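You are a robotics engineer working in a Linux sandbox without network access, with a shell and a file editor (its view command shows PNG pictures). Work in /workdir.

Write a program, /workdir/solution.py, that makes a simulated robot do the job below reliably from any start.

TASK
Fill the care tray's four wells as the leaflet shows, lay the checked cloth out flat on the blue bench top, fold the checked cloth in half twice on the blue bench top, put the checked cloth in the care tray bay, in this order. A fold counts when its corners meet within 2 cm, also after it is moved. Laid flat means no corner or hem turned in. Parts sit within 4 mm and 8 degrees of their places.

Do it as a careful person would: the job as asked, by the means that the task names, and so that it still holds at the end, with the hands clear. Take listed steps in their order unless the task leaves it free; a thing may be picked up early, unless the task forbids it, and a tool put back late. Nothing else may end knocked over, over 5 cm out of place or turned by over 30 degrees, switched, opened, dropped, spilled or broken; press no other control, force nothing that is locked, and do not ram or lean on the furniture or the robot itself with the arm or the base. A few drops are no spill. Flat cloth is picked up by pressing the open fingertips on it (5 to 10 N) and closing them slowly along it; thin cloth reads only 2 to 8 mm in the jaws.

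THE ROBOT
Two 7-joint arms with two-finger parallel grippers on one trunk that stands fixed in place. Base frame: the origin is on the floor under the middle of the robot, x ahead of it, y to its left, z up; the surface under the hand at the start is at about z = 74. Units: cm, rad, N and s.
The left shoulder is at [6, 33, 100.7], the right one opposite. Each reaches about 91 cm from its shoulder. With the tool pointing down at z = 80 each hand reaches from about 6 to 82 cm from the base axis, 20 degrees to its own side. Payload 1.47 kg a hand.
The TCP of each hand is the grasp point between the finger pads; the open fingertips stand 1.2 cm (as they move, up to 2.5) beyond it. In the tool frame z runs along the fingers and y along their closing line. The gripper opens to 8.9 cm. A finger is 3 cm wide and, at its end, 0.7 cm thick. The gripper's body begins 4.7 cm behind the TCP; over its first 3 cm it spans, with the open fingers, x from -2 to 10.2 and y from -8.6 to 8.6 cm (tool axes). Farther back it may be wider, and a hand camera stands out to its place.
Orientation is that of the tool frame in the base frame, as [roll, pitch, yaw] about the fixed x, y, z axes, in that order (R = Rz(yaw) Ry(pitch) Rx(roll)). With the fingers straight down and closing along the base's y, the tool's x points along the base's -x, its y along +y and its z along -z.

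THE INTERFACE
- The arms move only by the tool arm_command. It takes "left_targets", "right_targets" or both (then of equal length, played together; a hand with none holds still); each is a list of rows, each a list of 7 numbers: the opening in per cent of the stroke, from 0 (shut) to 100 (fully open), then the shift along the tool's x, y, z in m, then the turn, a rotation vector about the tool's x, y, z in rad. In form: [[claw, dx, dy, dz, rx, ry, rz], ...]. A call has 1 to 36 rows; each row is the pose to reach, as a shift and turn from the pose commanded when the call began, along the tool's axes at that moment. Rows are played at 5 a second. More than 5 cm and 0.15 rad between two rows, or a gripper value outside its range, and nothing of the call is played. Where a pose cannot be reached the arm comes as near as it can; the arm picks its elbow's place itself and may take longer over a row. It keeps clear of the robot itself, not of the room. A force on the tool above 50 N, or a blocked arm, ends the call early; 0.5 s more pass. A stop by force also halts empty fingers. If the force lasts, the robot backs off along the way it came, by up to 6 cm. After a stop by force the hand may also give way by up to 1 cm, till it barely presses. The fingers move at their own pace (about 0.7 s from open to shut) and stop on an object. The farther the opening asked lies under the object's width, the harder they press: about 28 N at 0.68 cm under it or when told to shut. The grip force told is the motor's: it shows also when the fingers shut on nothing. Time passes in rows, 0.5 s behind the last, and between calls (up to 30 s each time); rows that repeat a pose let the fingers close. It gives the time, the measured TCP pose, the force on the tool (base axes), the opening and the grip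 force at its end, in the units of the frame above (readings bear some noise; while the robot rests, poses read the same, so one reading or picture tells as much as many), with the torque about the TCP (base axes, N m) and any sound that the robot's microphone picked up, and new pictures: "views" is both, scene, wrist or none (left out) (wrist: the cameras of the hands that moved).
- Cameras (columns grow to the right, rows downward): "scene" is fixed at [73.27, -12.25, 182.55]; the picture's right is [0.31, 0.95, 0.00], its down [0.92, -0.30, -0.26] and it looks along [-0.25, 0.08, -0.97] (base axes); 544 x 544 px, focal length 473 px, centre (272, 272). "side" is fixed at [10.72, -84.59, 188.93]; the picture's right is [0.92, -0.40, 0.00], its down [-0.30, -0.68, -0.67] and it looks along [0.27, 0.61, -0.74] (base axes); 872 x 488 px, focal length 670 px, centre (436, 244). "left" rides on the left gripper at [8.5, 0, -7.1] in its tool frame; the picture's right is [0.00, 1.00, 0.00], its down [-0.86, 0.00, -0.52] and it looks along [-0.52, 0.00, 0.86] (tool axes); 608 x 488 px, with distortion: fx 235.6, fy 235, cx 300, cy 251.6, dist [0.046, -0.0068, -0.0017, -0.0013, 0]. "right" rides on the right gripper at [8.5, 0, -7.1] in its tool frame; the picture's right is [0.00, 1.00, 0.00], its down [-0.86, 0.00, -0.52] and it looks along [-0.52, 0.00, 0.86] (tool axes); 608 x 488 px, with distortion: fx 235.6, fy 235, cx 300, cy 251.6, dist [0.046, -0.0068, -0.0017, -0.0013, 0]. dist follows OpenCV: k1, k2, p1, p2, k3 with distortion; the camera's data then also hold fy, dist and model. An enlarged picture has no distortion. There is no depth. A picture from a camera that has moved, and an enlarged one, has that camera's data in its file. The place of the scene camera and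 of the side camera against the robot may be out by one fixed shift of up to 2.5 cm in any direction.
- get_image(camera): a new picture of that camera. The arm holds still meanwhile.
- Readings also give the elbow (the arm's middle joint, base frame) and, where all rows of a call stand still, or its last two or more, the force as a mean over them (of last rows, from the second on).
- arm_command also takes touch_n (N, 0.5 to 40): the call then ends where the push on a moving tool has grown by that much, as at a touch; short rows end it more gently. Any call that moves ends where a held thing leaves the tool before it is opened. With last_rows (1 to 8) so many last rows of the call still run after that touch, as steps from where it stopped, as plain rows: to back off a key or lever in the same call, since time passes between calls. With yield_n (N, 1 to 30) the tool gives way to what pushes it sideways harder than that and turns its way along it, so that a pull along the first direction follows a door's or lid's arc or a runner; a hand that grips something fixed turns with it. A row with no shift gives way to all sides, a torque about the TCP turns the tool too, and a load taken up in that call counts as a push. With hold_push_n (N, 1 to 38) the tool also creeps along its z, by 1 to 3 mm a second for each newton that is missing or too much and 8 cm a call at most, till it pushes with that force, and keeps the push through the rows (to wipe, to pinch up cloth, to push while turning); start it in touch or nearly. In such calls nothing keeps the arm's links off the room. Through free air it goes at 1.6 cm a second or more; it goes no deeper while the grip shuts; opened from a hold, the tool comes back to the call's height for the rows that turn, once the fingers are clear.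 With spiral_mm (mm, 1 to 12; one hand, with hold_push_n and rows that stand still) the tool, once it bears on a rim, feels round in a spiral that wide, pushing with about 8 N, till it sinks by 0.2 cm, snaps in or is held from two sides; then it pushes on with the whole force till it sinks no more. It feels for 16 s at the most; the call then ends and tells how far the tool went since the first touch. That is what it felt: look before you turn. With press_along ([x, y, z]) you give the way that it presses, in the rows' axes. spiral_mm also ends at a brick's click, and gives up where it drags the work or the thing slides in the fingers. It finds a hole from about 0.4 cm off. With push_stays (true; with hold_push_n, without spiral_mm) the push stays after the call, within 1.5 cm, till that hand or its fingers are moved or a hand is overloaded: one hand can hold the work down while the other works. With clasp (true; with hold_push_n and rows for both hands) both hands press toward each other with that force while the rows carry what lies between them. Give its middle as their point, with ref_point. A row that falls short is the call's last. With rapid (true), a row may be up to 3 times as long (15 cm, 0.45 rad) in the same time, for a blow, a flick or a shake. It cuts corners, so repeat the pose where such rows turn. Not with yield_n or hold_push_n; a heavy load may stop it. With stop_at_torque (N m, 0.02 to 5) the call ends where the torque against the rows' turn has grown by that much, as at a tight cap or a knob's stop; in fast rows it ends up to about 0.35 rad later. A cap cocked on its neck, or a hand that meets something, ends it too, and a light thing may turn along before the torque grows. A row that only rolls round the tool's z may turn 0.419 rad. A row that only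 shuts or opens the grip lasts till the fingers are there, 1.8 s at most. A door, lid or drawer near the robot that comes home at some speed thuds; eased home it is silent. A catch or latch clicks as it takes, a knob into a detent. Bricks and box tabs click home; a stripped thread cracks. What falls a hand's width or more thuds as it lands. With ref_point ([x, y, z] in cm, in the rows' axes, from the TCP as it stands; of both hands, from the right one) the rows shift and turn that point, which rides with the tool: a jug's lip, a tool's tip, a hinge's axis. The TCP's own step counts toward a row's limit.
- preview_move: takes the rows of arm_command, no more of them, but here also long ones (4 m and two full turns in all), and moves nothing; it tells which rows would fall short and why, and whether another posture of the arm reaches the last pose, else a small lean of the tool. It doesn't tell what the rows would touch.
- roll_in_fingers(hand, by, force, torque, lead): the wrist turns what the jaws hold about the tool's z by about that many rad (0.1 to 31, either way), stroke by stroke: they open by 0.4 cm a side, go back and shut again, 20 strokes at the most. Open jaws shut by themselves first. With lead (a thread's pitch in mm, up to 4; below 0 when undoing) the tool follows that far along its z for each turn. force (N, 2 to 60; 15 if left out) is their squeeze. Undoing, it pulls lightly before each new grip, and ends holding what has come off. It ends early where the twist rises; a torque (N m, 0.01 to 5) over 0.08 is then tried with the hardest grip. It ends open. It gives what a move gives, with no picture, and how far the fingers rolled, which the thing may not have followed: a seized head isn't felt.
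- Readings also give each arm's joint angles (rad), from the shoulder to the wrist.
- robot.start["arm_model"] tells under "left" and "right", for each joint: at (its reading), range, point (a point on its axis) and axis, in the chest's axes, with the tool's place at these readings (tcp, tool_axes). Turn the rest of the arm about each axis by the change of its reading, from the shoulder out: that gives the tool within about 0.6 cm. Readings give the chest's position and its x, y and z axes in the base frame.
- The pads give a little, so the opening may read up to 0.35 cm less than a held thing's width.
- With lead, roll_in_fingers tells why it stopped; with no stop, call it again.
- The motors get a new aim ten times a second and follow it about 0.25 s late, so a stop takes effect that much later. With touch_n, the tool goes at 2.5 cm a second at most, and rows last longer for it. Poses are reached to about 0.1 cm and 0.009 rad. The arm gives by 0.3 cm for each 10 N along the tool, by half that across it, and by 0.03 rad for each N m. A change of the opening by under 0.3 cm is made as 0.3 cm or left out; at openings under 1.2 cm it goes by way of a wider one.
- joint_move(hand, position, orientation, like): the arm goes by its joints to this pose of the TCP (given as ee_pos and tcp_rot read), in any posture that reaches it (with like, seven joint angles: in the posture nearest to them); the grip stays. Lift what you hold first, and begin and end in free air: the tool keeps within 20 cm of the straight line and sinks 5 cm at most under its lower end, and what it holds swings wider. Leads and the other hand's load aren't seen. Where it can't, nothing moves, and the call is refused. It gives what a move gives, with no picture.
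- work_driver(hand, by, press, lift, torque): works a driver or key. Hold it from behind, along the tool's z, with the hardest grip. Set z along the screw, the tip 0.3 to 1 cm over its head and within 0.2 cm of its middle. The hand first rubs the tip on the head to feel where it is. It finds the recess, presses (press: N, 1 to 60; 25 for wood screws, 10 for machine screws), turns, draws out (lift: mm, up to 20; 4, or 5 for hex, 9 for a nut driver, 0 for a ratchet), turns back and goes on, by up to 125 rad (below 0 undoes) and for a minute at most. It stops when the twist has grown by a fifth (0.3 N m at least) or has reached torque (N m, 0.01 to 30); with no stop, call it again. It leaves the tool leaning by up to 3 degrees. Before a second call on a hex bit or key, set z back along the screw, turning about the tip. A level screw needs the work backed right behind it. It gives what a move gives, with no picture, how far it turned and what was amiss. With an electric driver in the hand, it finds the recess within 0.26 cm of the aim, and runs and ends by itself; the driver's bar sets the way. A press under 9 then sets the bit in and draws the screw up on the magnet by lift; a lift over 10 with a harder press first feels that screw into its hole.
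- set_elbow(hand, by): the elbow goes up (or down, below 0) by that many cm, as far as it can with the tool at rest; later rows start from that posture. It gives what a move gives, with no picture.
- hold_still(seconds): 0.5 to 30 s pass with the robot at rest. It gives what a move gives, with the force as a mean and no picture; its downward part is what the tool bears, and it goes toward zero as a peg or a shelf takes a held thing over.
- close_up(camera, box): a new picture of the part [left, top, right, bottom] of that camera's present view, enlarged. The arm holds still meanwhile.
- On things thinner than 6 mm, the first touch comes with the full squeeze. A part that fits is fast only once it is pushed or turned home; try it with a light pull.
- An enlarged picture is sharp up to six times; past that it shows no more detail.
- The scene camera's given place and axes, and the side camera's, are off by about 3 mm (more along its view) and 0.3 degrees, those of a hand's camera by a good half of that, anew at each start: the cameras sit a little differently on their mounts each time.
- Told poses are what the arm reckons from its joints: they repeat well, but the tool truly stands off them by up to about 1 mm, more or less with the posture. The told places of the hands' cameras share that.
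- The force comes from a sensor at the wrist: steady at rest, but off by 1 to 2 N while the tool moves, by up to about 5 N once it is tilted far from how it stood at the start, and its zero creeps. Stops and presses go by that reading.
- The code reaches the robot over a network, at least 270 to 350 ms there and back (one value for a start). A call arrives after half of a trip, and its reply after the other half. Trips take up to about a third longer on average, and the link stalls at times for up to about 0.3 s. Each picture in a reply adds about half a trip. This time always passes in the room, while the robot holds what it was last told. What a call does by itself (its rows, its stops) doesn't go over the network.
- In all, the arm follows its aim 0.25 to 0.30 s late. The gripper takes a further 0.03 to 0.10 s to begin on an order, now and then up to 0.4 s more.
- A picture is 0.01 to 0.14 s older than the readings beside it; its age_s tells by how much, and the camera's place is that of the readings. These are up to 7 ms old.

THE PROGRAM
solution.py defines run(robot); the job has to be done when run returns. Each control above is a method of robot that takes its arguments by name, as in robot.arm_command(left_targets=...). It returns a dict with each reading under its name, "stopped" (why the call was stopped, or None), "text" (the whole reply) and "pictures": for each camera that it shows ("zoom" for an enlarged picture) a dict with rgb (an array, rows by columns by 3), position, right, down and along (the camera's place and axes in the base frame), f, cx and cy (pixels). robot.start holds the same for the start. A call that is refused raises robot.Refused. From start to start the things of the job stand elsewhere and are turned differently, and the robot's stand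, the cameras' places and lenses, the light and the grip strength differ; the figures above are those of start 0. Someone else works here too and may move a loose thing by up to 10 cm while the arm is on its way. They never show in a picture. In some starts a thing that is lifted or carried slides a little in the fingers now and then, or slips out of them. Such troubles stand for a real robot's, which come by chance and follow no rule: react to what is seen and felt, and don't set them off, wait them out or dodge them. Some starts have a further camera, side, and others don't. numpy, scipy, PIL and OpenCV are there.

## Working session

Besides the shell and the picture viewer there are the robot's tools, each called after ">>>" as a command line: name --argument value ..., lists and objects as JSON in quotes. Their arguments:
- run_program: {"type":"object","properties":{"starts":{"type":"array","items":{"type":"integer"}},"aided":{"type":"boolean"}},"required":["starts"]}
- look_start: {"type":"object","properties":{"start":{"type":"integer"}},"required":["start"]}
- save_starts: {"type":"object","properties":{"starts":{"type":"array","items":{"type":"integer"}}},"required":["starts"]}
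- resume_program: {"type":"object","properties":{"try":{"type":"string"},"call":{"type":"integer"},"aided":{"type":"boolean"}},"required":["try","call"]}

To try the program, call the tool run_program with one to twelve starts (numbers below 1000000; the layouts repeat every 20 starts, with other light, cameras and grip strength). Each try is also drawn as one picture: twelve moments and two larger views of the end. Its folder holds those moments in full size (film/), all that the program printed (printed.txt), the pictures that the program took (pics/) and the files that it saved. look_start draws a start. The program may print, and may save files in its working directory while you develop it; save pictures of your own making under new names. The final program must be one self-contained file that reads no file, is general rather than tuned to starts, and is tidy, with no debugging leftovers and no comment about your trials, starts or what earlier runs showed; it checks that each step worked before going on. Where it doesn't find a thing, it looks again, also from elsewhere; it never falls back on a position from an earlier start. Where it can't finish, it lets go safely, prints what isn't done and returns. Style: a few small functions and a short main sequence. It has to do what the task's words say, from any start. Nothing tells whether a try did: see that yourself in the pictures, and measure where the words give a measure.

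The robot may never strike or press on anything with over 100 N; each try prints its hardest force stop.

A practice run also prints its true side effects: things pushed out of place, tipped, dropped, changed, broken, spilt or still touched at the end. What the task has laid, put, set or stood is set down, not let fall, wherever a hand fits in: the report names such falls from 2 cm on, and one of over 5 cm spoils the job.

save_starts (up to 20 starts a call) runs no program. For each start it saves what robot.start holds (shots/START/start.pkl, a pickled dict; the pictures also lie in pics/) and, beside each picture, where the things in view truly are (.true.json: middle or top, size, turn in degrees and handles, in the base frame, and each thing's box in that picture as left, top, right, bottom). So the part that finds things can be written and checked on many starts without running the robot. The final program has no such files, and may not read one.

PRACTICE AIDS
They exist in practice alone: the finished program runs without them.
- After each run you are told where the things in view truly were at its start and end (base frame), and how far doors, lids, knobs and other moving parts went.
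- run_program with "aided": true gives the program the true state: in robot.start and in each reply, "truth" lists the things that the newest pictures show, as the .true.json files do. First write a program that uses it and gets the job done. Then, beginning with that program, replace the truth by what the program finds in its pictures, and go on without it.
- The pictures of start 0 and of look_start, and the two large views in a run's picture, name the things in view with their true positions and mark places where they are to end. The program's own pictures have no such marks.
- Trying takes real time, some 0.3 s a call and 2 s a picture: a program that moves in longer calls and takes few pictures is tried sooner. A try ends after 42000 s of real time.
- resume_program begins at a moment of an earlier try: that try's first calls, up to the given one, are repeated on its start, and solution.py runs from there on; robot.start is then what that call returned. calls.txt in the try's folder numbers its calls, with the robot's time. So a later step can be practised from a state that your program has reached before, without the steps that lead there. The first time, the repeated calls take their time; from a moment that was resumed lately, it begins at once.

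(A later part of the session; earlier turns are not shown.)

View /workdir/view/a.png

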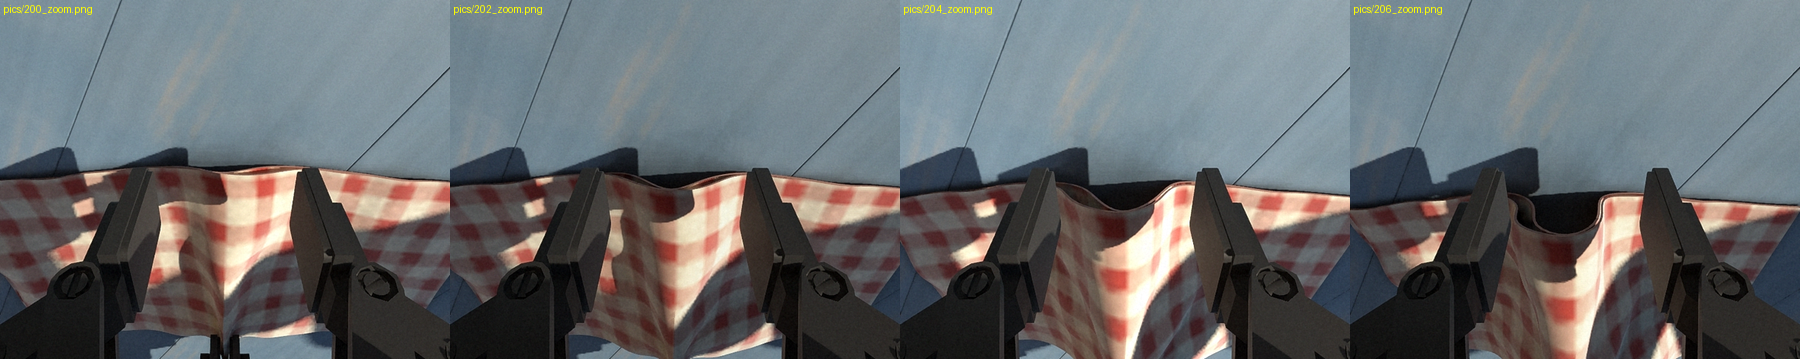

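```bash
cd /workdir && wc -l src/*.py dev/*.py | tail -50 && cat src/m0_head.py src/m1_motion.py src/m2_view.py
```

```text
   249 src/m4_fill.py
   131 src/m5_cloth.py
   340 src/m6_spread.py
   111 src/m7_fold.py
   132 dev/base.py
    15 dev/c1.py
    52 dev/dbg.py
    25 dev/e1.py
    32 dev/e10.py
    15 dev/e11.py
    30 dev/e12.py
    20 dev/e13.py
    40 dev/e2.py
    16 dev/e3.py
    36 dev/e4.py
    31 dev/e5.py
    15 dev/e6.py
    16 dev/e7.py
    29 dev/e8.py
    18 dev/e9.py
     7 dev/f1.py
    19 dev/f2.py
    10 dev/g1.py
    19 dev/hist.py
    28 dev/kin.py
    28 dev/lib2.py
    14 dev/lib3.py
    25 dev/lib4.py
    12 dev/look1.py
    10 dev/looks.py
    15 dev/off.py
    16 dev/ortho.py
     1 dev/r.py
     8 dev/rect.py
     8 dev/t_all.py
    21 dev/t_brush.py
    28 dev/t_cloth.py
    10 dev/t_find.py
     7 dev/t_lie.py
    10 dev/t_mask.py
    18 dev/t_plan.py
    12 dev/t_rounds.py
    28 dev/x1.py
    19 dev/x2.py
    18 dev/x3.py
    17 dev/x4.py
    25 dev/x5.py
    10 dev/x6.py
    14 dev/xh.py
  2362 total
"""Fill the care tray, spread the checked cloth, fold it twice and lay it in the tray's bay.

Lengths are in cm, angles in degrees, heights are counted from the bench top.
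"""
from collections import namedtuple
from itertools import chain, combinations, product

import cv2
import numpy as np
from scipy import ndimage, optimize, spatial
from scipy.spatial.transform import Rotation

DEBUG = True
BENCH_Z = 74.0
HANDS = ("left", "right")
SIDE = {"left": 1, "right": -1}
SHOULDER = {"left": np.array([6.0, 33.0, 100.7]), "right": np.array([6.0, -33.0, 100.7])}
FINGERTIP = 2.5      # how far the fingertips stand beyond the TCP
STROKE = 8.88        # the jaws' full opening
LENS = np.array([8.5, 0, -7.0])      # a hand's camera in the tool frame, and its axes
LENS_AXES = np.array([[0, 1, 0], [-0.856, 0, -0.517], [-0.517, 0, 0.856]])

TRAY = np.array([14.6, 11.55])       # half its length and width
RIM, WELL_FLOOR, BAY_FLOOR = 2.8, 1.4, 0.6
BAY, BAY_HALF = np.array([-3.05, 0]), 10.75      # in the tray's frame, like the wells and the block they are in
BLOCK, BLOCK_HALF = np.array([11.2, 0]), np.array([3.4, 11.55])

# The parts in the leaflet's order. Body is the height of the widest stretch, hold that of the fingertips
# in a grasp; rounds are the circles (height, radius) that show from above, the uppermost first.
Part = namedtuple("Part", "name radius height body hold rounds well")
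PARTS = (Part("flax oil bottle", 1.8, 9.9, 6.2, 3.6, ((9.8, 1.05), (6.0, 1.8)), (10.9, 8.25)),
         Part("wax tin", 2.5, 3.4, 3.4, 1.5, ((3.3, 2.47), (3.4, 1.9)), (10.9, 2.7)),
         Part("scouring salt jar", 1.95, 7.0, 7.0, 3.0, ((6.9, 1.9),), (10.9, -2.95)),
         Part("pot brush", 2.2, 7.1, 3.5, 1.6, ((6.5, 1.63), (3.5, 2.2)), (10.9, -8.15)))
BOTTLE, TIN, JAR, BRUSH = PARTS
PLAY = 0.1                           # between a part and the wall of its well


class Trouble(Exception):
    """A step cannot be finished."""


# ---------------------------------------------------------------- geometry

def heading(angle):
    return np.array([np.cos(np.radians(angle)), np.sin(np.radians(angle))])


def angle_of(v):
    return float(np.degrees(np.arctan2(v[1], v[0])))


def wrap(angle, period=360):
    return (angle + period / 2) % period - period / 2


def length(v):
    return float(np.linalg.norm(v))


def unit(v):
    return np.asarray(v, float) / max(length(v), 1e-9)


def turned(points, angle):
    """Points in the plane, turned about the origin."""
    return np.asarray(points, float) @ np.array([heading(angle), heading(angle + 90)])


def bearing(hand, xy):
    """The direction in which a place lies from a hand's shoulder."""
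    return angle_of(np.asarray(xy[:2]) - SHOULDER[hand][:2])


def spot(xy, height, yaw, grip, lean=(0, 0)):
    """A hand's pose: where its fingertips are, which way its camera side faces,
    its opening in per cent, and by how much its fingers lean toward x and y."""
    return np.array([xy[0], xy[1], height, yaw, grip, lean[0], lean[1]], float)


def tool_pose(s):
    """The TCP's position and axes at a spot."""
    upright = Rotation.from_euler("xyz", [180, 0, s[3]], degrees=True)
    axes = (Rotation.from_rotvec([s[6], -s[5], 0], degrees=True) * upright).as_matrix()
    return np.array([s[0], s[1], BENCH_Z + s[2]]) - FINGERTIP * axes[:, 2], axes


def reach_left(hand, s, shifts=np.zeros((1, 2))):
    """How much of the arm's reach is to spare at a spot, for each of some shifts of it."""
    position, axes = tool_pose(s)
    arm = position + np.c_[shifts, np.zeros(len(shifts))] - 24.7 * axes[:, 2] - SHOULDER[hand]
    sideways = arm - np.outer(arm @ axes[:, 2], axes[:, 2])
    return 62.5 - np.linalg.norm(arm - 7.6 * sideways / np.linalg.norm(sideways, axis=1, keepdims=True), axis=1)


def reaching(hand, s, level=False):
    """The spot with its fingers leaning outward as far as the arm's reach needs; if level, both tips stay at one height."""
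    s, outward = s.copy(), heading(bearing(hand, s))
    if level:
        outward = heading(s[3]) * np.sign(heading(s[3]) @ outward)
    for _ in range(20 if level else 50):
        if reach_left(hand, s)[0] > 0:
            break
        s[5:] += outward
    return s


def posture(model, chest, position, axes):
    """Joint angles that reach a pose with the elbow up."""
    points = np.array(model["point"]) + chest
    joints = np.array(model["axis"])
    aim = np.radians(angle_of(position - points[0]))
    turn = wrap(np.arctan2(axes[1, 0], axes[0, 0]) - aim, 2 * np.pi)
    low, high = np.array(model["range"]).T + [[0.05], [-0.05]]

    def miss(q):
        tcp = np.array(model["tcp"]) + chest
        tool = np.array(model["tool_axes"]).T
        for i in reversed(range(7)):
            step = Rotation.from_rotvec(joints[i] * (q[i] - model["at"][i])).as_matrix()
            tcp, tool = points[i] + step @ (tcp - points[i]), step @ tool
        return np.r_[(tcp - position) / 30, Rotation.from_matrix(tool @ axes.T).as_rotvec(), 0.02 * q[2]]

    guess = np.array([aim, 0, 0, 1.6, 0, 1.5, -turn]) * [joints[0, 2], 1, 1, 1, 1, 1, joints[0, 2]]
    return optimize.least_squares(miss, np.clip(guess, low, high), bounds=(low, high)).x


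# ---------------------------------------------------------------- moving

class Rig:
    """The robot with its newest readings."""

    def __init__(self, robot):
        self.robot = robot
        self.now = robot.start
        self.lens_error = {h: np.zeros(3) for h in HANDS}
        self.grip = {h: round(100 * min(1, self.opening(h) / STROKE)) * (self.opening(h) > 1.2) for h in HANDS}

    def call(self, control, **arguments):
        reply = getattr(self.robot, control)(**arguments)
        if "left_ee_pos" in reply:
            self.now = reply
        return reply

    def opening(self, hand):
        return self.now[hand + "_opening"]

    def force(self, hand):
        return np.array(self.now[hand + "_force"])

    def pose(self, hand):
        axes = Rotation.from_euler("xyz", self.now[hand + "_tcp_rot"]).as_matrix()
        return np.array(self.now[hand + "_ee_pos"], float), axes

    def at(self, hand):
        """The hand's present spot; its yaw tells how far the wrist is wound up."""
        position, axes = self.pose(hand)
        tip = position + FINGERTIP * axes[:, 2]
        lean = unit(axes[:2, 2]) * np.degrees(np.arccos(np.clip(-axes[2, 2], -1, 1)))
        yaw = angle_of(Rotation.from_rotvec([-lean[1], lean[0], 0], degrees=True).apply(axes[:, 0]))
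        wound = bearing(hand, tip) + SIDE[hand] * np.degrees(self.now[hand + "_joint angles"][6])
        return spot(tip, tip[2] - BENCH_Z, wound + wrap(yaw - wound), self.grip[hand], lean)

    def shifted(self, hand, by=(0, 0), up=0, grip=None):
        s = self.at(hand)
        s[:3] += [by[0], by[1], up]
        s[4] = s[4] if grip is None else grip
        return s

    def rows(self, paths):
        """Paths of spots as the robot takes them: as shifts and turns from where each hand is."""
        rows = {}
        for hand, path in paths.items():
            origin, frame = self.pose(hand)
            rows[hand + "_targets"] = [
                [float(grip), *(frame.T @ (position - origin) / 100).tolist(),
                 *Rotation.from_matrix(frame.T @ axes).as_rotvec().tolist()]
                for grip, position, axes in ((s[4], *tool_pose(s)) for s in path)]
        return rows

    def play(self, paths, **options):
        """Plays one spot a row. True if every hand got to its last one."""
        for first in range(0, len(next(iter(paths.values()))), 36):
            piece = {hand: path[first:first + 36] for hand, path in paths.items()}
            self.grip.update({hand: path[-1][4] for hand, path in piece.items()})
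            if self.call("arm_command", **self.rows(piece), **options)["stopped"]:
                return False
            if "hold_push_n" not in options and any(
                    length(self.pose(hand)[0] - tool_pose(path[-1])[0]) > 0.8 for hand, path in piece.items()):
                return False
        return True

    def paths(self, ways, step, turn):
        """Fills in between each hand's spots, keeping the hands in step with each other."""
        last = {hand: self.at(hand) for hand in ways}
        paths = {hand: [] for hand in ways}
        for targets in zip(*ways.values()):
            goal = {hand: reaching(hand, s) for hand, s in zip(ways, targets)}
            count = 1
            for hand, s in goal.items():
                s[3] = bearing(hand, s) + wrap(s[3] - bearing(hand, s))
                change = s - last[hand]
                count = max(count, length(change[:3]) / step, (abs(change[3]) + length(change[5:])) / turn)
            shares = np.linspace(0, 1, int(np.ceil(count)) + 1)[1:]
            for hand, s in goal.items():
                paths[hand] += [last[hand] + share * (s - last[hand]) for share in shares]
            last = goal
        return paths

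    def move(self, ways, step=4.0, rest=0, **options):
        """Takes each hand through its list of spots."""
        return self.play({hand: path + path[-1:] * rest for hand, path in self.paths(ways, step, 7.5).items()}, **options)

    def can_move(self, ways):
        try:
            reply = self.call("preview_move", **self.rows(self.paths(ways, 40, 60)))
        except self.robot.Refused as e:
            if DEBUG: print('   preview refused', str(e)[:150])
            return False
        if DEBUG: print('   preview', reply['text'][:260].replace('\n', ' '))
        return not any("short" in name for name in reply)

    def swing(self, hand, s):
        """Takes a hand to a spot by its joints, which also brings the elbow back up."""
        position, axes = tool_pose(reaching(hand, s))
        like = posture(self.robot.start["arm_model"][hand], np.array(self.now["chest position"]), position, axes)
        try:
            self.call("joint_move", hand=hand, position=position.tolist(), like=like.tolist(),
                      orientation=Rotation.from_matrix(axes).as_euler("xyz").tolist())
        except self.robot.Refused:
            return False
        return self.grip[hand] == s[4] or self.move({hand: [s]})


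# ---------------------------------------------------------------- looking

def tints(rgb):
    red, green, blue = np.moveaxis(np.log(rgb + 6), -1, 0)
    return np.stack([red - blue, green - (red + blue) / 2, (red + green + blue) / 3], axis=-1)


def ramp(values, low, high):
    """Rises from 0 at low to 1 at high."""
    return np.clip((values - low) / (high - low), 0, 1)


class View:
    """An enlarged picture together with its camera."""

    def __init__(self, picture, shift=(0, 0, 0)):
        self.rgb = picture["rgb"].astype(np.float32)
        self.eye = np.array(picture["position"]) - [0, 0, BENCH_Z] + shift
        self.axes = np.array([picture[name] for name in ("right", "down", "along")])
        self.focus, self.middle = picture["f"], np.array([picture["cx"], picture["cy"]])
        seen = tints(self.rgb[::4, ::4]).reshape(-1, 3)
        blue = seen[(seen[:, 0] < -0.03) & (np.abs(seen[:, 1]) < 0.09) & (seen[:, 2] > 3.3)]
        self.bench = np.median(blue if len(blue) else seen, axis=0)

    def colours(self, xy, height):
        """The colours seen at a grid of places; black where the picture ends."""
        points = np.concatenate([xy, np.broadcast_to(height, xy.shape[:2])[..., None]], axis=2)
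        local = (points - self.eye) @ self.axes.T
        pixels = self.middle + self.focus * local[..., :2] / np.maximum(local[..., 2:], 1e-3) - 0.5
        return cv2.remap(self.rgb, pixels.astype(np.float32), None, cv2.INTER_LINEAR)

    def tints(self, xy, height):
        """Warmth, greenness and lightness at a grid of places, each against the bench's."""
        return np.moveaxis(tints(self.colours(xy, height)) - self.bench, 2, 0)


def grid(centre, reach, cell):
    """A square grid of places round a centre: rows run along x, columns along y."""
    line = cell * np.arange(-round(reach / cell), round(reach / cell) + 1)
    return np.stack(np.meshgrid(line, line, indexing="ij"), axis=2) + centre


def cell_of(places):
    return places[1, 0, 0] - places[0, 0, 0]


def snapshot(rig, hand, centre, reach, height=0):
    """An enlarged picture of a round patch, from where the hand is."""
    position, axes = rig.pose(hand)
    rim = np.array([[*(centre + reach * heading(a)), BENCH_Z + height] for a in range(0, 360, 15)])
    local = ((rim - position) @ axes - LENS) @ LENS_AXES.T
    lens = rig.robot.start["pictures"][hand]
    pixels = [lens["cx"], lens["cy"]] + lens["f"] * local[:, :2] / np.maximum(local[:, 2:], 1)
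    size = np.array(lens["rgb"].shape[1::-1])
    box = np.r_[np.clip(pixels.min(0), 0, size - 40), np.clip(pixels.max(0), 40, size)]
    picture = rig.call("close_up", camera=hand, box=box.astype(int).tolist())["pictures"]["zoom"]
    return View(picture, axes @ rig.lens_error[hand])


def vantage(xy, height, yaw, grip, tilt=0):
    """The spot that puts a hand's camera straight over a place; a tilt turns it to face down."""
    s = spot(xy, height, yaw, grip, tilt * heading(yaw))
    position, axes = tool_pose(s)
    s[:2] += xy - (position + axes @ LENS)[:2]
    return s


def circle(radius, centre=(0, 0)):
    """An outline as rows of a point and the normal there."""
    return np.array([[*(centre + radius * heading(a)), *heading(a)] for a in np.arange(0, 360, 1.0)])


def oblong(half, centre=(0, 0)):
    return np.array([[*(centre + half * (n + along * n[::-1])), *n] for n in np.array([[1, 0], [0, 1], [-1, 0], [0, -1]])
                     for along in np.linspace(-1, 1, 250)])


def edge_match(view, outline, height, places, turn=0):
    """For each place of a grid, the share of an outline, laid round it, that runs along edges in the picture."""
    outline = turned(outline.reshape(-1, 2), turn).reshape(-1, 4)
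    cell = cell_of(places)
    margin = int(np.abs(outline[:, :2]).max() / cell) + 4
    wider = grid(places.mean((0, 1)), (len(places) // 2 + margin) * cell, cell)
    tones = np.log(cv2.GaussianBlur(view.colours(wider, height), (0, 0), 1) + 6)
    tones += 1.5 * (tones - tones.mean(2, keepdims=True))
    gx, gy = np.gradient(tones, axis=(0, 1))
    tensor = np.stack([gx * gx, gx * gy, gy * gy]).mean(3)
    tensor /= tensor[0] + tensor[2] + 0.04 ** 2
    nx, ny = outline[:, 2:].T
    rows, columns = np.round(outline[:, :2].T / cell).astype(int) + margin
    score = 0
    for layer, weights in zip(tensor, (nx * nx - ny * ny, 4 * nx * ny, ny * ny - nx * nx)):
        kernel = np.zeros((2 * margin + 1,) * 2, np.float32)
        np.add.at(kernel, (rows, columns), weights / len(outline))
        score = score + cv2.matchTemplate(layer, kernel, cv2.TM_CCORR)
    return score


def peak(score, places):
    """The best place, as the middle of the top of the score's highest hill, and its score."""
    best = np.unravel_index(np.argmax(score), score.shape)
    hills = ndimage.label(score >= score[best] - 0.1 * abs(score[best]))[0]
    return places[hills == hills[best]].mean(0), float(score[best])
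```

```bash
cd /workdir && cat src/m3_find.py src/m4_fill.py
```

```text
# ---------------------------------------------------------------- finding the tray and the parts

# Where a part is: its middle, the height of what it rests on, and where its top points if it has fallen over.
Lie = namedtuple("Lie", "xy base fallen")
LOOKOUTS = np.array([(52., -25), (60, -8), (60, -42), (42, -35), (45, 5)])


class Tray(namedtuple("Tray", "centre turn")):
    def place(self, point):
        return self.centre + turned(point, self.turn)

    def distance(self, xy, centre=(0, 0), half=TRAY):
        """How far places lie outside the tray, or outside a given oblong of it."""
        return (np.abs(turned(xy - self.place(centre), -self.turn)) - half).max(-1)


def find_tray(view, near, reach):
    """The tray by its outline and wells, or None."""
    outline = np.vstack([oblong(TRAY)] + [circle(part.radius + PLAY, part.well) for part in PARTS])
    places = grid(near, reach, 0.2)
    centre, score, turn = max(((*peak(edge_match(view, outline, RIM, places, turn), places), turn)
                               for turn in range(-40, 41, 2)), key=lambda found: found[1])
    return Tray(centre, turn) if score > 0.5 else None


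def find_leaflet(view, tray):
    """The x of the leaflet's foot and the y of its left end, or None."""
    places = grid(tray.centre + [TRAY[0] + 37, 0], 35, 0.5)
    warm, _, light = view.tints(places, 0)
    paper = ndimage.binary_closing((warm - 0.1 * light > 0.1) & (light > -2), np.ones((3, 7)))
    paper = ndimage.binary_opening(paper, np.ones((4, 40)))
    rows = np.flatnonzero(paper[:, len(places) // 2])
    if not len(rows):
        return None
    return places[rows[0], 0, 0] - 0.5, places[0, np.flatnonzero(paper[rows[0]:rows[0] + 4].any(0))[-1], 1]


def disc_mean(values, radius, cell, hole=0.0):
    """The mean of a map over a disc or ring round each of its places."""
    distance = np.linalg.norm(grid(0, radius, cell), axis=2)
    kernel = ((distance <= radius) & (distance >= hole)).astype(np.float32)
    return cv2.filter2D(values.astype(np.float32), -1, kernel / kernel.sum())


def largest(mask):
    labels, count = ndimage.label(mask)
    return labels == 1 + np.argmax(np.bincount(labels.ravel())[1:]) if count else mask


def bare_bench(view, places):
    warm, green, light = view.tints(places, 0)
    return (warm < 0.17) & (np.abs(green) < 0.08) & (light > -1.8)


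def bench_top(view, places):
    """Which places lie within the part of the bench that the picture shows."""
    bare = largest(ndimage.binary_opening(bare_bench(view, places), np.ones((7, 7))))
    hull = np.zeros(bare.shape, np.uint8)
    if bare.any():
        cv2.fillConvexPoly(hull, cv2.convexHull(cv2.findNonZero(bare.astype(np.uint8))), 1)
    return hull > 0


def top_colour(part, warm, green, light):
    """How well tints fit a part's cap, lid or knob."""
    if part is BOTTLE:
        return ramp(warm, 0.85, 0.6) * ramp(warm, -0.1, 0.1) * ramp(light, 0.5, 0.2)
    if part is TIN:
        return ramp(green, -0.1, -0.25)
    if part is JAR:
        return ramp(warm - 0.28 * light, -0.1, -0.4)
    return ramp(warm, 0.2, 0.45) * ramp(warm, 1.5, 1.2) * ramp(green, -0.15, -0.05)


def body_colour(part, warm, green, _):
    if part is BOTTLE:
        return ramp(warm, 0.7, 1.2) * ramp(green, -0.25, -0.15)
    return ramp(warm, 0.2, 0.45) if part is BRUSH else ramp(warm, 0, 0.15)


def rounds_match(view, rounds, base, places):
    return np.mean([edge_match(view, circle(radius), base + height, places) for height, radius in rounds], axis=0)


def likeness(view, part, places, base, fallen):
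    """How much the picture looks as if the part stood, or lay that way, at each place."""
    def share(colour, along, size):
        """The share of that colour round the point so far up the part."""
        if fallen is None:
            seen = view.tints(places, base + along)
        else:
            seen = view.tints(places + (along - part.height / 2) * heading(fallen), base + part.radius + 0.5)
        return disc_mean(colour(part, *seen), size, cell_of(places))

    if fallen is None:
        colours = share(top_colour, *part.rounds[0])
        if part in (BOTTLE, BRUSH):
            colours *= ramp(share(body_colour, 0.6 * part.height, part.radius), 0, 0.25 if part is BOTTLE else 0.9)
        edge = rounds_match(view, part.rounds, base, places)
    else:
        colours = share(top_colour, part.height - 0.7, 0.6)
        for along in (0.8, 0.65 * part.height):
            colours *= ramp(share(body_colour, along, 0.8), 0, 0.7)
        body = oblong(np.array([part.body / 2, part.radius]), ((part.body - part.height) / 2, 0))
        edge = edge_match(view, body[250:], base + part.radius, places, fallen)
    if part is TIN:
        colours = ramp(colours, 0.3, 0.7)
    return colours * ramp(ndimage.maximum_filter(edge, 2), -0.1, 0.65)


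class Things:
    """What is known of the bench, the tray, the leaflet and the parts."""

    def __init__(self):
        self.tray = self.leaflet = None
        self.parts, self.handled, self.placed = {}, set(), set()
        self.near_edge, self.left_edge = np.inf, -np.inf

    def note_bench(self, view, centre):
        """Widens the known part of the bench by what a picture shows of it."""
        places = grid(centre, 44, 0.4)
        bare = largest(ndimage.binary_opening(bare_bench(view, places), np.ones((4, 4))))
        if bare.any():
            x, y = np.where(bare, places[..., 0], np.inf).min(0), np.where(bare, places[..., 1], -np.inf).max(1)
            self.near_edge = min(self.near_edge, np.percentile(x[np.isfinite(x)], 25) + 1)
            self.left_edge = max(self.left_edge, np.percentile(y[np.isfinite(y)], 75))

    def note_placed(self, parts):
        self.placed |= set(parts)
        self.parts.update({part: Lie(self.tray.place(part.well), WELL_FLOOR, None) for part in self.placed})

    def others(self, part):
        return {other: lie for other, lie in self.parts.items() if other is not part}

    def footings(self, view, part, places):
        """For the bench, the bay and the block of wells: its height, and how well a part could rest on each place."""
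        free = np.ones(places.shape[:2])
        for other, lie in self.others(part).items():
            free *= np.linalg.norm(places - lie.xy, axis=2) > other.radius + part.radius - 1
        bench = ramp(disc_mean(bare_bench(view, places), part.radius + 3, cell_of(places), part.radius + 0.5), 0.1, 0.4)
        bench *= self.tray.distance(places) > part.radius - 1
        bench *= (places[..., 0] < self.leaflet[0] - 1) | (places[..., 1] > self.leaflet[1] + 2)
        if np.ptp(places[..., 0]) > 30:
            bench *= ndimage.binary_erosion(bench_top(view, places), iterations=5)
        bay = self.tray.distance(places, BAY, BAY_HALF) < 0.5 - part.radius
        block = (self.tray.distance(places) < 0) & (self.tray.distance(places, BAY, BAY_HALF) > 0)
        on_wood = free * (0.65 if part is BRUSH else 0.85)
        return (0, free * bench), (BAY_FLOOR, on_wood * bay), (RIM, on_wood * block)

    def find_part(self, view, part, near, reach, standing=False, to_beat=0.5):
        """Notes where a part is and returns how well it shows there, or 0.

        A part that has been in the hand may have fallen anywhere."""
        places = grid(near, reach, 0.2)
        footings = self.footings(view, part, places)
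        guesses = [(*footing, None) for footing in footings[:3 if part in self.handled else 1]]
        if part in self.handled and not standing:
            guesses += [(*footing, fallen) for footing in footings[:2] for fallen in range(0, 360, 15 if reach > 15 else 6)]
        best = 0
        for base, footing, fallen in guesses:
            if footing.max() > max(best, to_beat):
                xy, score = peak(footing * likeness(view, part, places, base, fallen), places)
                if score > max(best, to_beat):
                    best, self.parts[part] = score, Lie(xy, base, fallen)
        if DEBUG: print('   find', part.name, best and (np.round(self.parts[part].xy, 1), *self.parts[part][1:]), round(best, 2))
        return best

    def room(self, points, part=None):
        """How far each set of points stays from everything but the given part."""
        xy, height = points[..., :2], points[..., 2]
        foot, end = self.leaflet
        tray = np.maximum(self.tray.distance(xy), -self.tray.distance(xy, BAY, BAY_HALF))
        gaps = [np.maximum(tray, height - RIM),
                np.max([foot + 0.36 * height - xy[..., 0], xy[..., 1] - end, height - 27], axis=0)]
        for other, lie in self.others(part).items():
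            radius = other.radius if lie.fallen is None else other.height / 2
            gaps.append(np.maximum(np.linalg.norm(xy - lie.xy, axis=-1) - radius, height - lie.base - other.height))
        return np.min(gaps, axis=(0, -1))

    def free_bench(self, xy):
        """How far places lie within the free part of the bench."""
        foot, end = self.leaflet
        return np.min([xy[..., 0] - self.near_edge, self.left_edge - xy[..., 1], self.tray.distance(xy),
                       xy[..., 1] - self.tray.centre[1], np.maximum(foot - xy[..., 0], xy[..., 1] - end)], axis=0)


def rise(rig, hand, height):
    if rig.at(hand)[2] < height - 1:
        rig.move({hand: [rig.shifted(hand, up=height - rig.at(hand)[2])]})


def survey(rig, things, first=0):
    """Finds the tray, the leaflet and the loose parts, from as many places as it takes."""
    rise(rig, "right", 20)
    things.tray = things.leaflet = None
    things.parts, views = {}, []
    sure = {part: 0.5 for part in (TIN, JAR, BOTTLE, BRUSH) if part not in things.placed}
    for lookout in np.roll(LOOKOUTS, -first, axis=0):
        rig.swing("right", vantage(lookout, 34, 0, 100, 31))
        views.append((snapshot(rig, "right", lookout, 44), lookout))
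        things.note_bench(*views[-1])
        things.tray = things.tray or find_tray(*views[-1], 30)
        things.leaflet = things.leaflet or things.tray and find_leaflet(views[-1][0], things.tray)
        if things.leaflet:
            things.note_placed([])
            for (view, centre), part in product(views, sure):
                if sure[part] < 0.8:
                    sure[part] = max(sure[part], things.find_part(view, part, centre, 44, to_beat=sure[part]))
            views = []
            if all(score >= 0.8 for score in sure.values()):
                break
    if not things.leaflet:
        raise Trouble("the tray and its leaflet are not to be seen")


# ---------------------------------------------------------------- filling the wells

HOVER = 10.0         # the fingertips' height over what the camera measures


def jaws(width):
    return float(np.clip(100 * width / STROKE, 0, 100))


def hand_points(s):
    """Points on the outside of the fingers, the gripper's body, the wrist and the camera at a spot."""
    half = s[4] * STROKE / 200
    fingers = [(x, side * (half + out), z) for x in (-1.5, 0, 1.5) for side in (-1, 1)
               for out, z in ((0.7, 2.3), (1.2, 0), (2.2, -2.3))]
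    body = [(x, y * (half + 4.2), -4.7) for x in (-2, 2, 6, 10.5) for y in np.linspace(-1, 1, 7)]
    wrist = [(*(5 * heading(angle)), z) for angle in range(0, 360, 45) for z in (-11, -17, -23)]
    camera = [(x, y, -11) for x in (8.5, 12) for y in (-2, 2)]
    position, axes = tool_pose(s)
    return position - [0, 0, BENCH_Z] + np.array(fingers + body + wrist + camera) @ axes.T


def plan_grasp(things, part):
    """The grasp with the most room round the hand and the part square in the jaws.

    A fallen part is taken with the fingers leaning toward its foot, so that it can be stood up."""
    xy, base, fallen = things.parts[part]
    outward = bearing("right", xy)
    if fallen is None:
        choices = [spot(xy, base + part.hold, outward + turn, jaws(2 * part.radius + 1.6))
                   for turn in range(-160, 161, 10)]
    else:
        xy = xy + (0.7 * part.body - part.height / 2) * heading(fallen)
        yaws = outward + np.clip(wrap(np.array([fallen, fallen + 180]) - outward), -165, 165)
        choices = [spot(xy, base + 1, yaw, jaws(2 * part.radius + 2), -lean * heading(fallen))
                   for yaw, lean in ((yaws[0], 28), (yaws[0], 16), (yaws[0], 0), (yaws[1], 0))]

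    def merit(s):
        liking = -0.002 * abs(s[3] + 90) if fallen is None else -0.03 * s[5:] @ heading(fallen)
        return min(things.room(hand_points(s), part), 2) - 0.15 * abs(s[5:] @ heading(s[3] + 90)) + liking

    return max((reaching("right", s) for s in choices), key=merit)


def hover(rig, s, height):
    """Takes the right hand high over the parts to a spot at that height."""
    goal = s.copy()
    goal[2] = height
    rise(rig, "right", RIM + HOVER)
    if not rig.move({"right": [goal]}, step=4.5, rest=1):
        rise(rig, "right", 20)
        rig.swing("right", spot(SHOULDER["right"][:2] + 40 * heading(bearing("right", s)), 22, s[3], s[4]))
        rig.move({"right": [goal]}, rest=1)


def measure(view, rounds, base, near, reach, to_beat=0.4):
    """The exact middle of something round, or None."""
    places = grid(near, reach, 0.03)
    centre, score = peak(rounds_match(view, rounds, base, places), places)
    if DEBUG: print('   measure', np.round(centre, 2), round(score, 2))
    return centre if score > to_beat else None


def sight_well(rig, things, part, yaw=-90):
    """The middle of a part's well, seen from straight over it."""
    for _ in range(3):
        well = things.tray.place(part.well)
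        hover(rig, spot(well, 0, things.tray.turn + yaw, 80), RIM + HOVER)
        seen = measure(snapshot(rig, "right", well, 6, RIM), [(RIM, part.radius + PLAY)], 0, well, 1.2)
        if seen is not None:
            return seen
        survey(rig, things)
    raise Trouble(f"the well of the {part.name} is not to be seen")


def calibrate(rig, things):
    """Finds the right camera's offset on its mount by seeing one well from opposite sides."""
    first, second = (sight_well(rig, things, TIN, yaw) for yaw in (90, -90))
    error = rig.pose("right")[1].T @ np.r_[(first - second) / 2, 0]
    if DEBUG: print('  lens', error.round(2))
    if length(error) < 0.8:
        rig.lens_error["right"] += error


def aim(rig, things, part):
    """Brings the open hand over a part and returns the grasp, or None if the part is not there.

    Whether a part stands or has fallen is judged with the camera straight over it."""
    standing = part not in things.handled
    for _ in range(5):
        before, grasp = things.parts[part], plan_grasp(things, part)
        top = before.base + part.height
        hover(rig, grasp if standing else vantage(before.xy, 0, bearing("right", before.xy), 80), top + HOVER)
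        view = snapshot(rig, "right", before.xy, 10, top / 2)
        if not things.find_part(view, part, before.xy, 6, standing):
            return None
        xy, base, fallen = things.parts[part]
        if length(xy - before.xy) > 1.2:
            continue
        if fallen is not None:
            grasp = plan_grasp(things, part)
            hover(rig, grasp, top + HOVER)
            return grasp
        xy = measure(view, part.rounds, base, xy, 0.8) if standing else None
        if xy is not None:
            grasp[:3] = *xy, base + part.hold
            return grasp
        standing = True
    return None


def holds(rig, part):
    return abs(rig.opening("right") - 2 * part.radius + 0.15) < 0.4


def grip_part(rig, part, closed):
    width = 2 * part.radius + (-0.7 if closed else 1.2)
    rig.move({"right": [rig.shifted("right", grip=jaws(width))]}, rest=2 * closed)
    return holds(rig, part)


def pick(rig, things, part):
    """Grips a part. Returns the grasp, or None with the hand open."""
    grasp = aim(rig, things, part) if part in things.parts else None
    if grasp is None:
        return None
    things.handled.add(part)
    over = grasp + [0, 0, part.height - part.hold + 1, 0, 0, 0, 0]
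    if (rig.move({"right": [over]}, step=3) and rig.move({"right": [grasp]}, step=0.5, rest=1, touch_n=5)
            and grip_part(rig, part, True)):
        if DEBUG: info(rig, ['right'], 'grip')
        return grasp
    grip_part(rig, part, False)
    return None


def carry(rig, things, part, end):
    """Takes the held part to a spot, by the lowest way that keeps it and the hand clear."""
    start = rig.at("right")
    foot = np.c_[part.radius * circle(1)[::30, :2], np.zeros(12)]
    ahead, across = heading(things.tray.turn), heading(things.tray.turn + 90)
    along = (start[:2] - end[:2]) @ across
    detours = [((0, 0), (0, 0)), (-8 * across, -8 * across)]
    detours += [(out * ahead + share * along * across, out * ahead) for share in (0, 1) for out in (8, -9)]
    for lift, detour in ((lift, detour) for lift in (RIM + 1.2, 9.5, 12.5) for detour in detours):
        way = np.array([start, end, end, end])
        way[1:3, :2] += detour
        way[:, 2] = lift + part.hold
        samples = np.vstack([np.linspace(a, b, 20) for a, b in zip(way, way[1:])])
        if all(things.room(np.vstack([hand_points(s), foot + [s[0], s[1], lift]]), part) > 0.7 for s in samples):
            break
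    else:
        way[1:3, :2] = end[:2]
    if DEBUG: print('  way', np.round(way[:, :4]).tolist())
    return rig.move({"right": [*way, end]}, step=2, rest=2) and holds(rig, part)


def set_down(rig, part, depth):
    """Lowers the held part till it bears, and lets go."""
    rig.move({"right": [rig.shifted("right", up=-depth)]}, step=0.4, touch_n=3)
    grip_part(rig, part, False)


def insert(rig, part, end):
    """Lowers the held part into its well, feeling for the hole if it meets the rim."""
    def sunk():
        return RIM + part.hold - rig.at("right")[2] > 0.8

    if DEBUG: err(rig, part, end[:2])
    seat = end.copy()
    seat[2] = max(part.hold + WELL_FLOOR - 0.3, RIM - 0.2)
    rig.move({"right": [seat]}, step=0.4, touch_n=3)
    if DEBUG: info(rig, ['right'], 'down')
    if not sunk() and holds(rig, part):
        rig.play({"right": [rig.at("right")] * 5}, hold_push_n=8, spiral_mm=4)
        if DEBUG: info(rig, ['right'], 'spiral'); say('SPIRAL', part.name)
    return sunk()


def seated(rig, things, parts):
    """Which of some parts stand in their wells. Only at that height do two views of a part agree."""
    wells = {part: things.tray.place(part.well) for part in parts}
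    middle, top = np.mean(list(wells.values()), axis=0), WELL_FLOOR + max(part.height for part in parts)
    yaw, seen = things.tray.turn - 90, []
    for aside in (6, -4):
        hover(rig, vantage(middle + aside * heading(yaw), 0, yaw, 80), top + HOVER)
        view = snapshot(rig, "right", middle, 3 + 3 * len(parts), top / 2)
        seen.append([measure(view, part.rounds, WELL_FLOOR, wells[part], 1.2, 0.3) for part in parts])
    return [part for part, a, b in zip(parts, *seen) if a is not None and b is not None and length(a - b) < 0.3]


def place(rig, things, part, grasp, well):
    """Takes the held part to its well. True if it is seen to stand in there; else it goes back where it was."""
    yaw = things.tray.turn - 90
    end = spot(well, RIM + part.hold + 0.6, yaw, rig.grip["right"], (grasp[5:] @ heading(grasp[3])) * heading(yaw))
    if carry(rig, things, part, end) and insert(rig, part, end):
        grip_part(rig, part, False)
        left_at = rig.at("right")
        if seated(rig, things, [part]):
            return True
        hover(rig, left_at, WELL_FLOOR + part.height + 3)
        rig.move({"right": [left_at]}, step=0.5, touch_n=5)
        grip_part(rig, part, True)
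    back = spot(grasp[:2], grasp[2] + 1.5, grasp[3], rig.grip["right"], grasp[5:])
    if holds(rig, part) and carry(rig, things, part, back):
        set_down(rig, part, 2)
    else:
        grip_part(rig, part, False)
    return False


def stand_up(rig, things, part, grasp):
    """Stands the held, fallen part on free bench; if the grasp does not allow it, lays it there to be taken anew."""
    fallen, grip = things.parts[part].fallen, rig.grip["right"]
    lean = -grasp[5:] @ heading(fallen)
    places = [things.tray.place((x, y)) for x in (6, 11) for y in (22, 26, 31)]
    if lean > 12:
        ends = [spot(xy, 0.7 * part.body + 1.5, 0, grip, (90 - lean, 0)) for xy in places]
    else:
        ends = [spot(xy, 2.5, grasp[3] - fallen + 90, grip, turned(grasp[5:], 90 - fallen)) for xy in places]
    end = max(ends, key=lambda s: min(things.room(np.vstack([hand_points(s), [*s[:2], 0]]), part), 5))
    lifted, over = rig.at("right"), end.copy()
    lifted[2] = over[2] = 14
    turning = np.r_[over[:5], turned(lifted[5:], over[3] - lifted[3])]
    if rig.move({"right": [lifted, turning, over, end]}, step=2.5, rest=1) and holds(rig, part):
        set_down(rig, part, 3)
        rig.move({"right": [rig.shifted("right", -7 * rig.pose("right")[1][:2, 2], 4)]}, step=2)
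    elif holds(rig, part):
        set_down(rig, part, rig.at("right")[2])
    rise(rig, "right", 20)


def fill_well(rig, things, part):
    for attempt in range(10):
        well = sight_well(rig, things, part)
        grasp = pick(rig, things, part)
        if grasp is not None and things.parts[part].fallen is not None:
            if DEBUG: say('STANDUP', part.name)
            stand_up(rig, things, part, grasp)
        elif grasp is not None and place(rig, things, part, grasp, well):
            break
        if DEBUG: say('RETRY', part.name, rig.now['t']); err(rig, part, np.zeros(2))
        survey(rig, things, attempt)
        if part in things.handled and seated(rig, things, [part]):
            break
    else:
        raise Trouble(f"the {part.name} is not in its well")
    things.note_placed([part])
```

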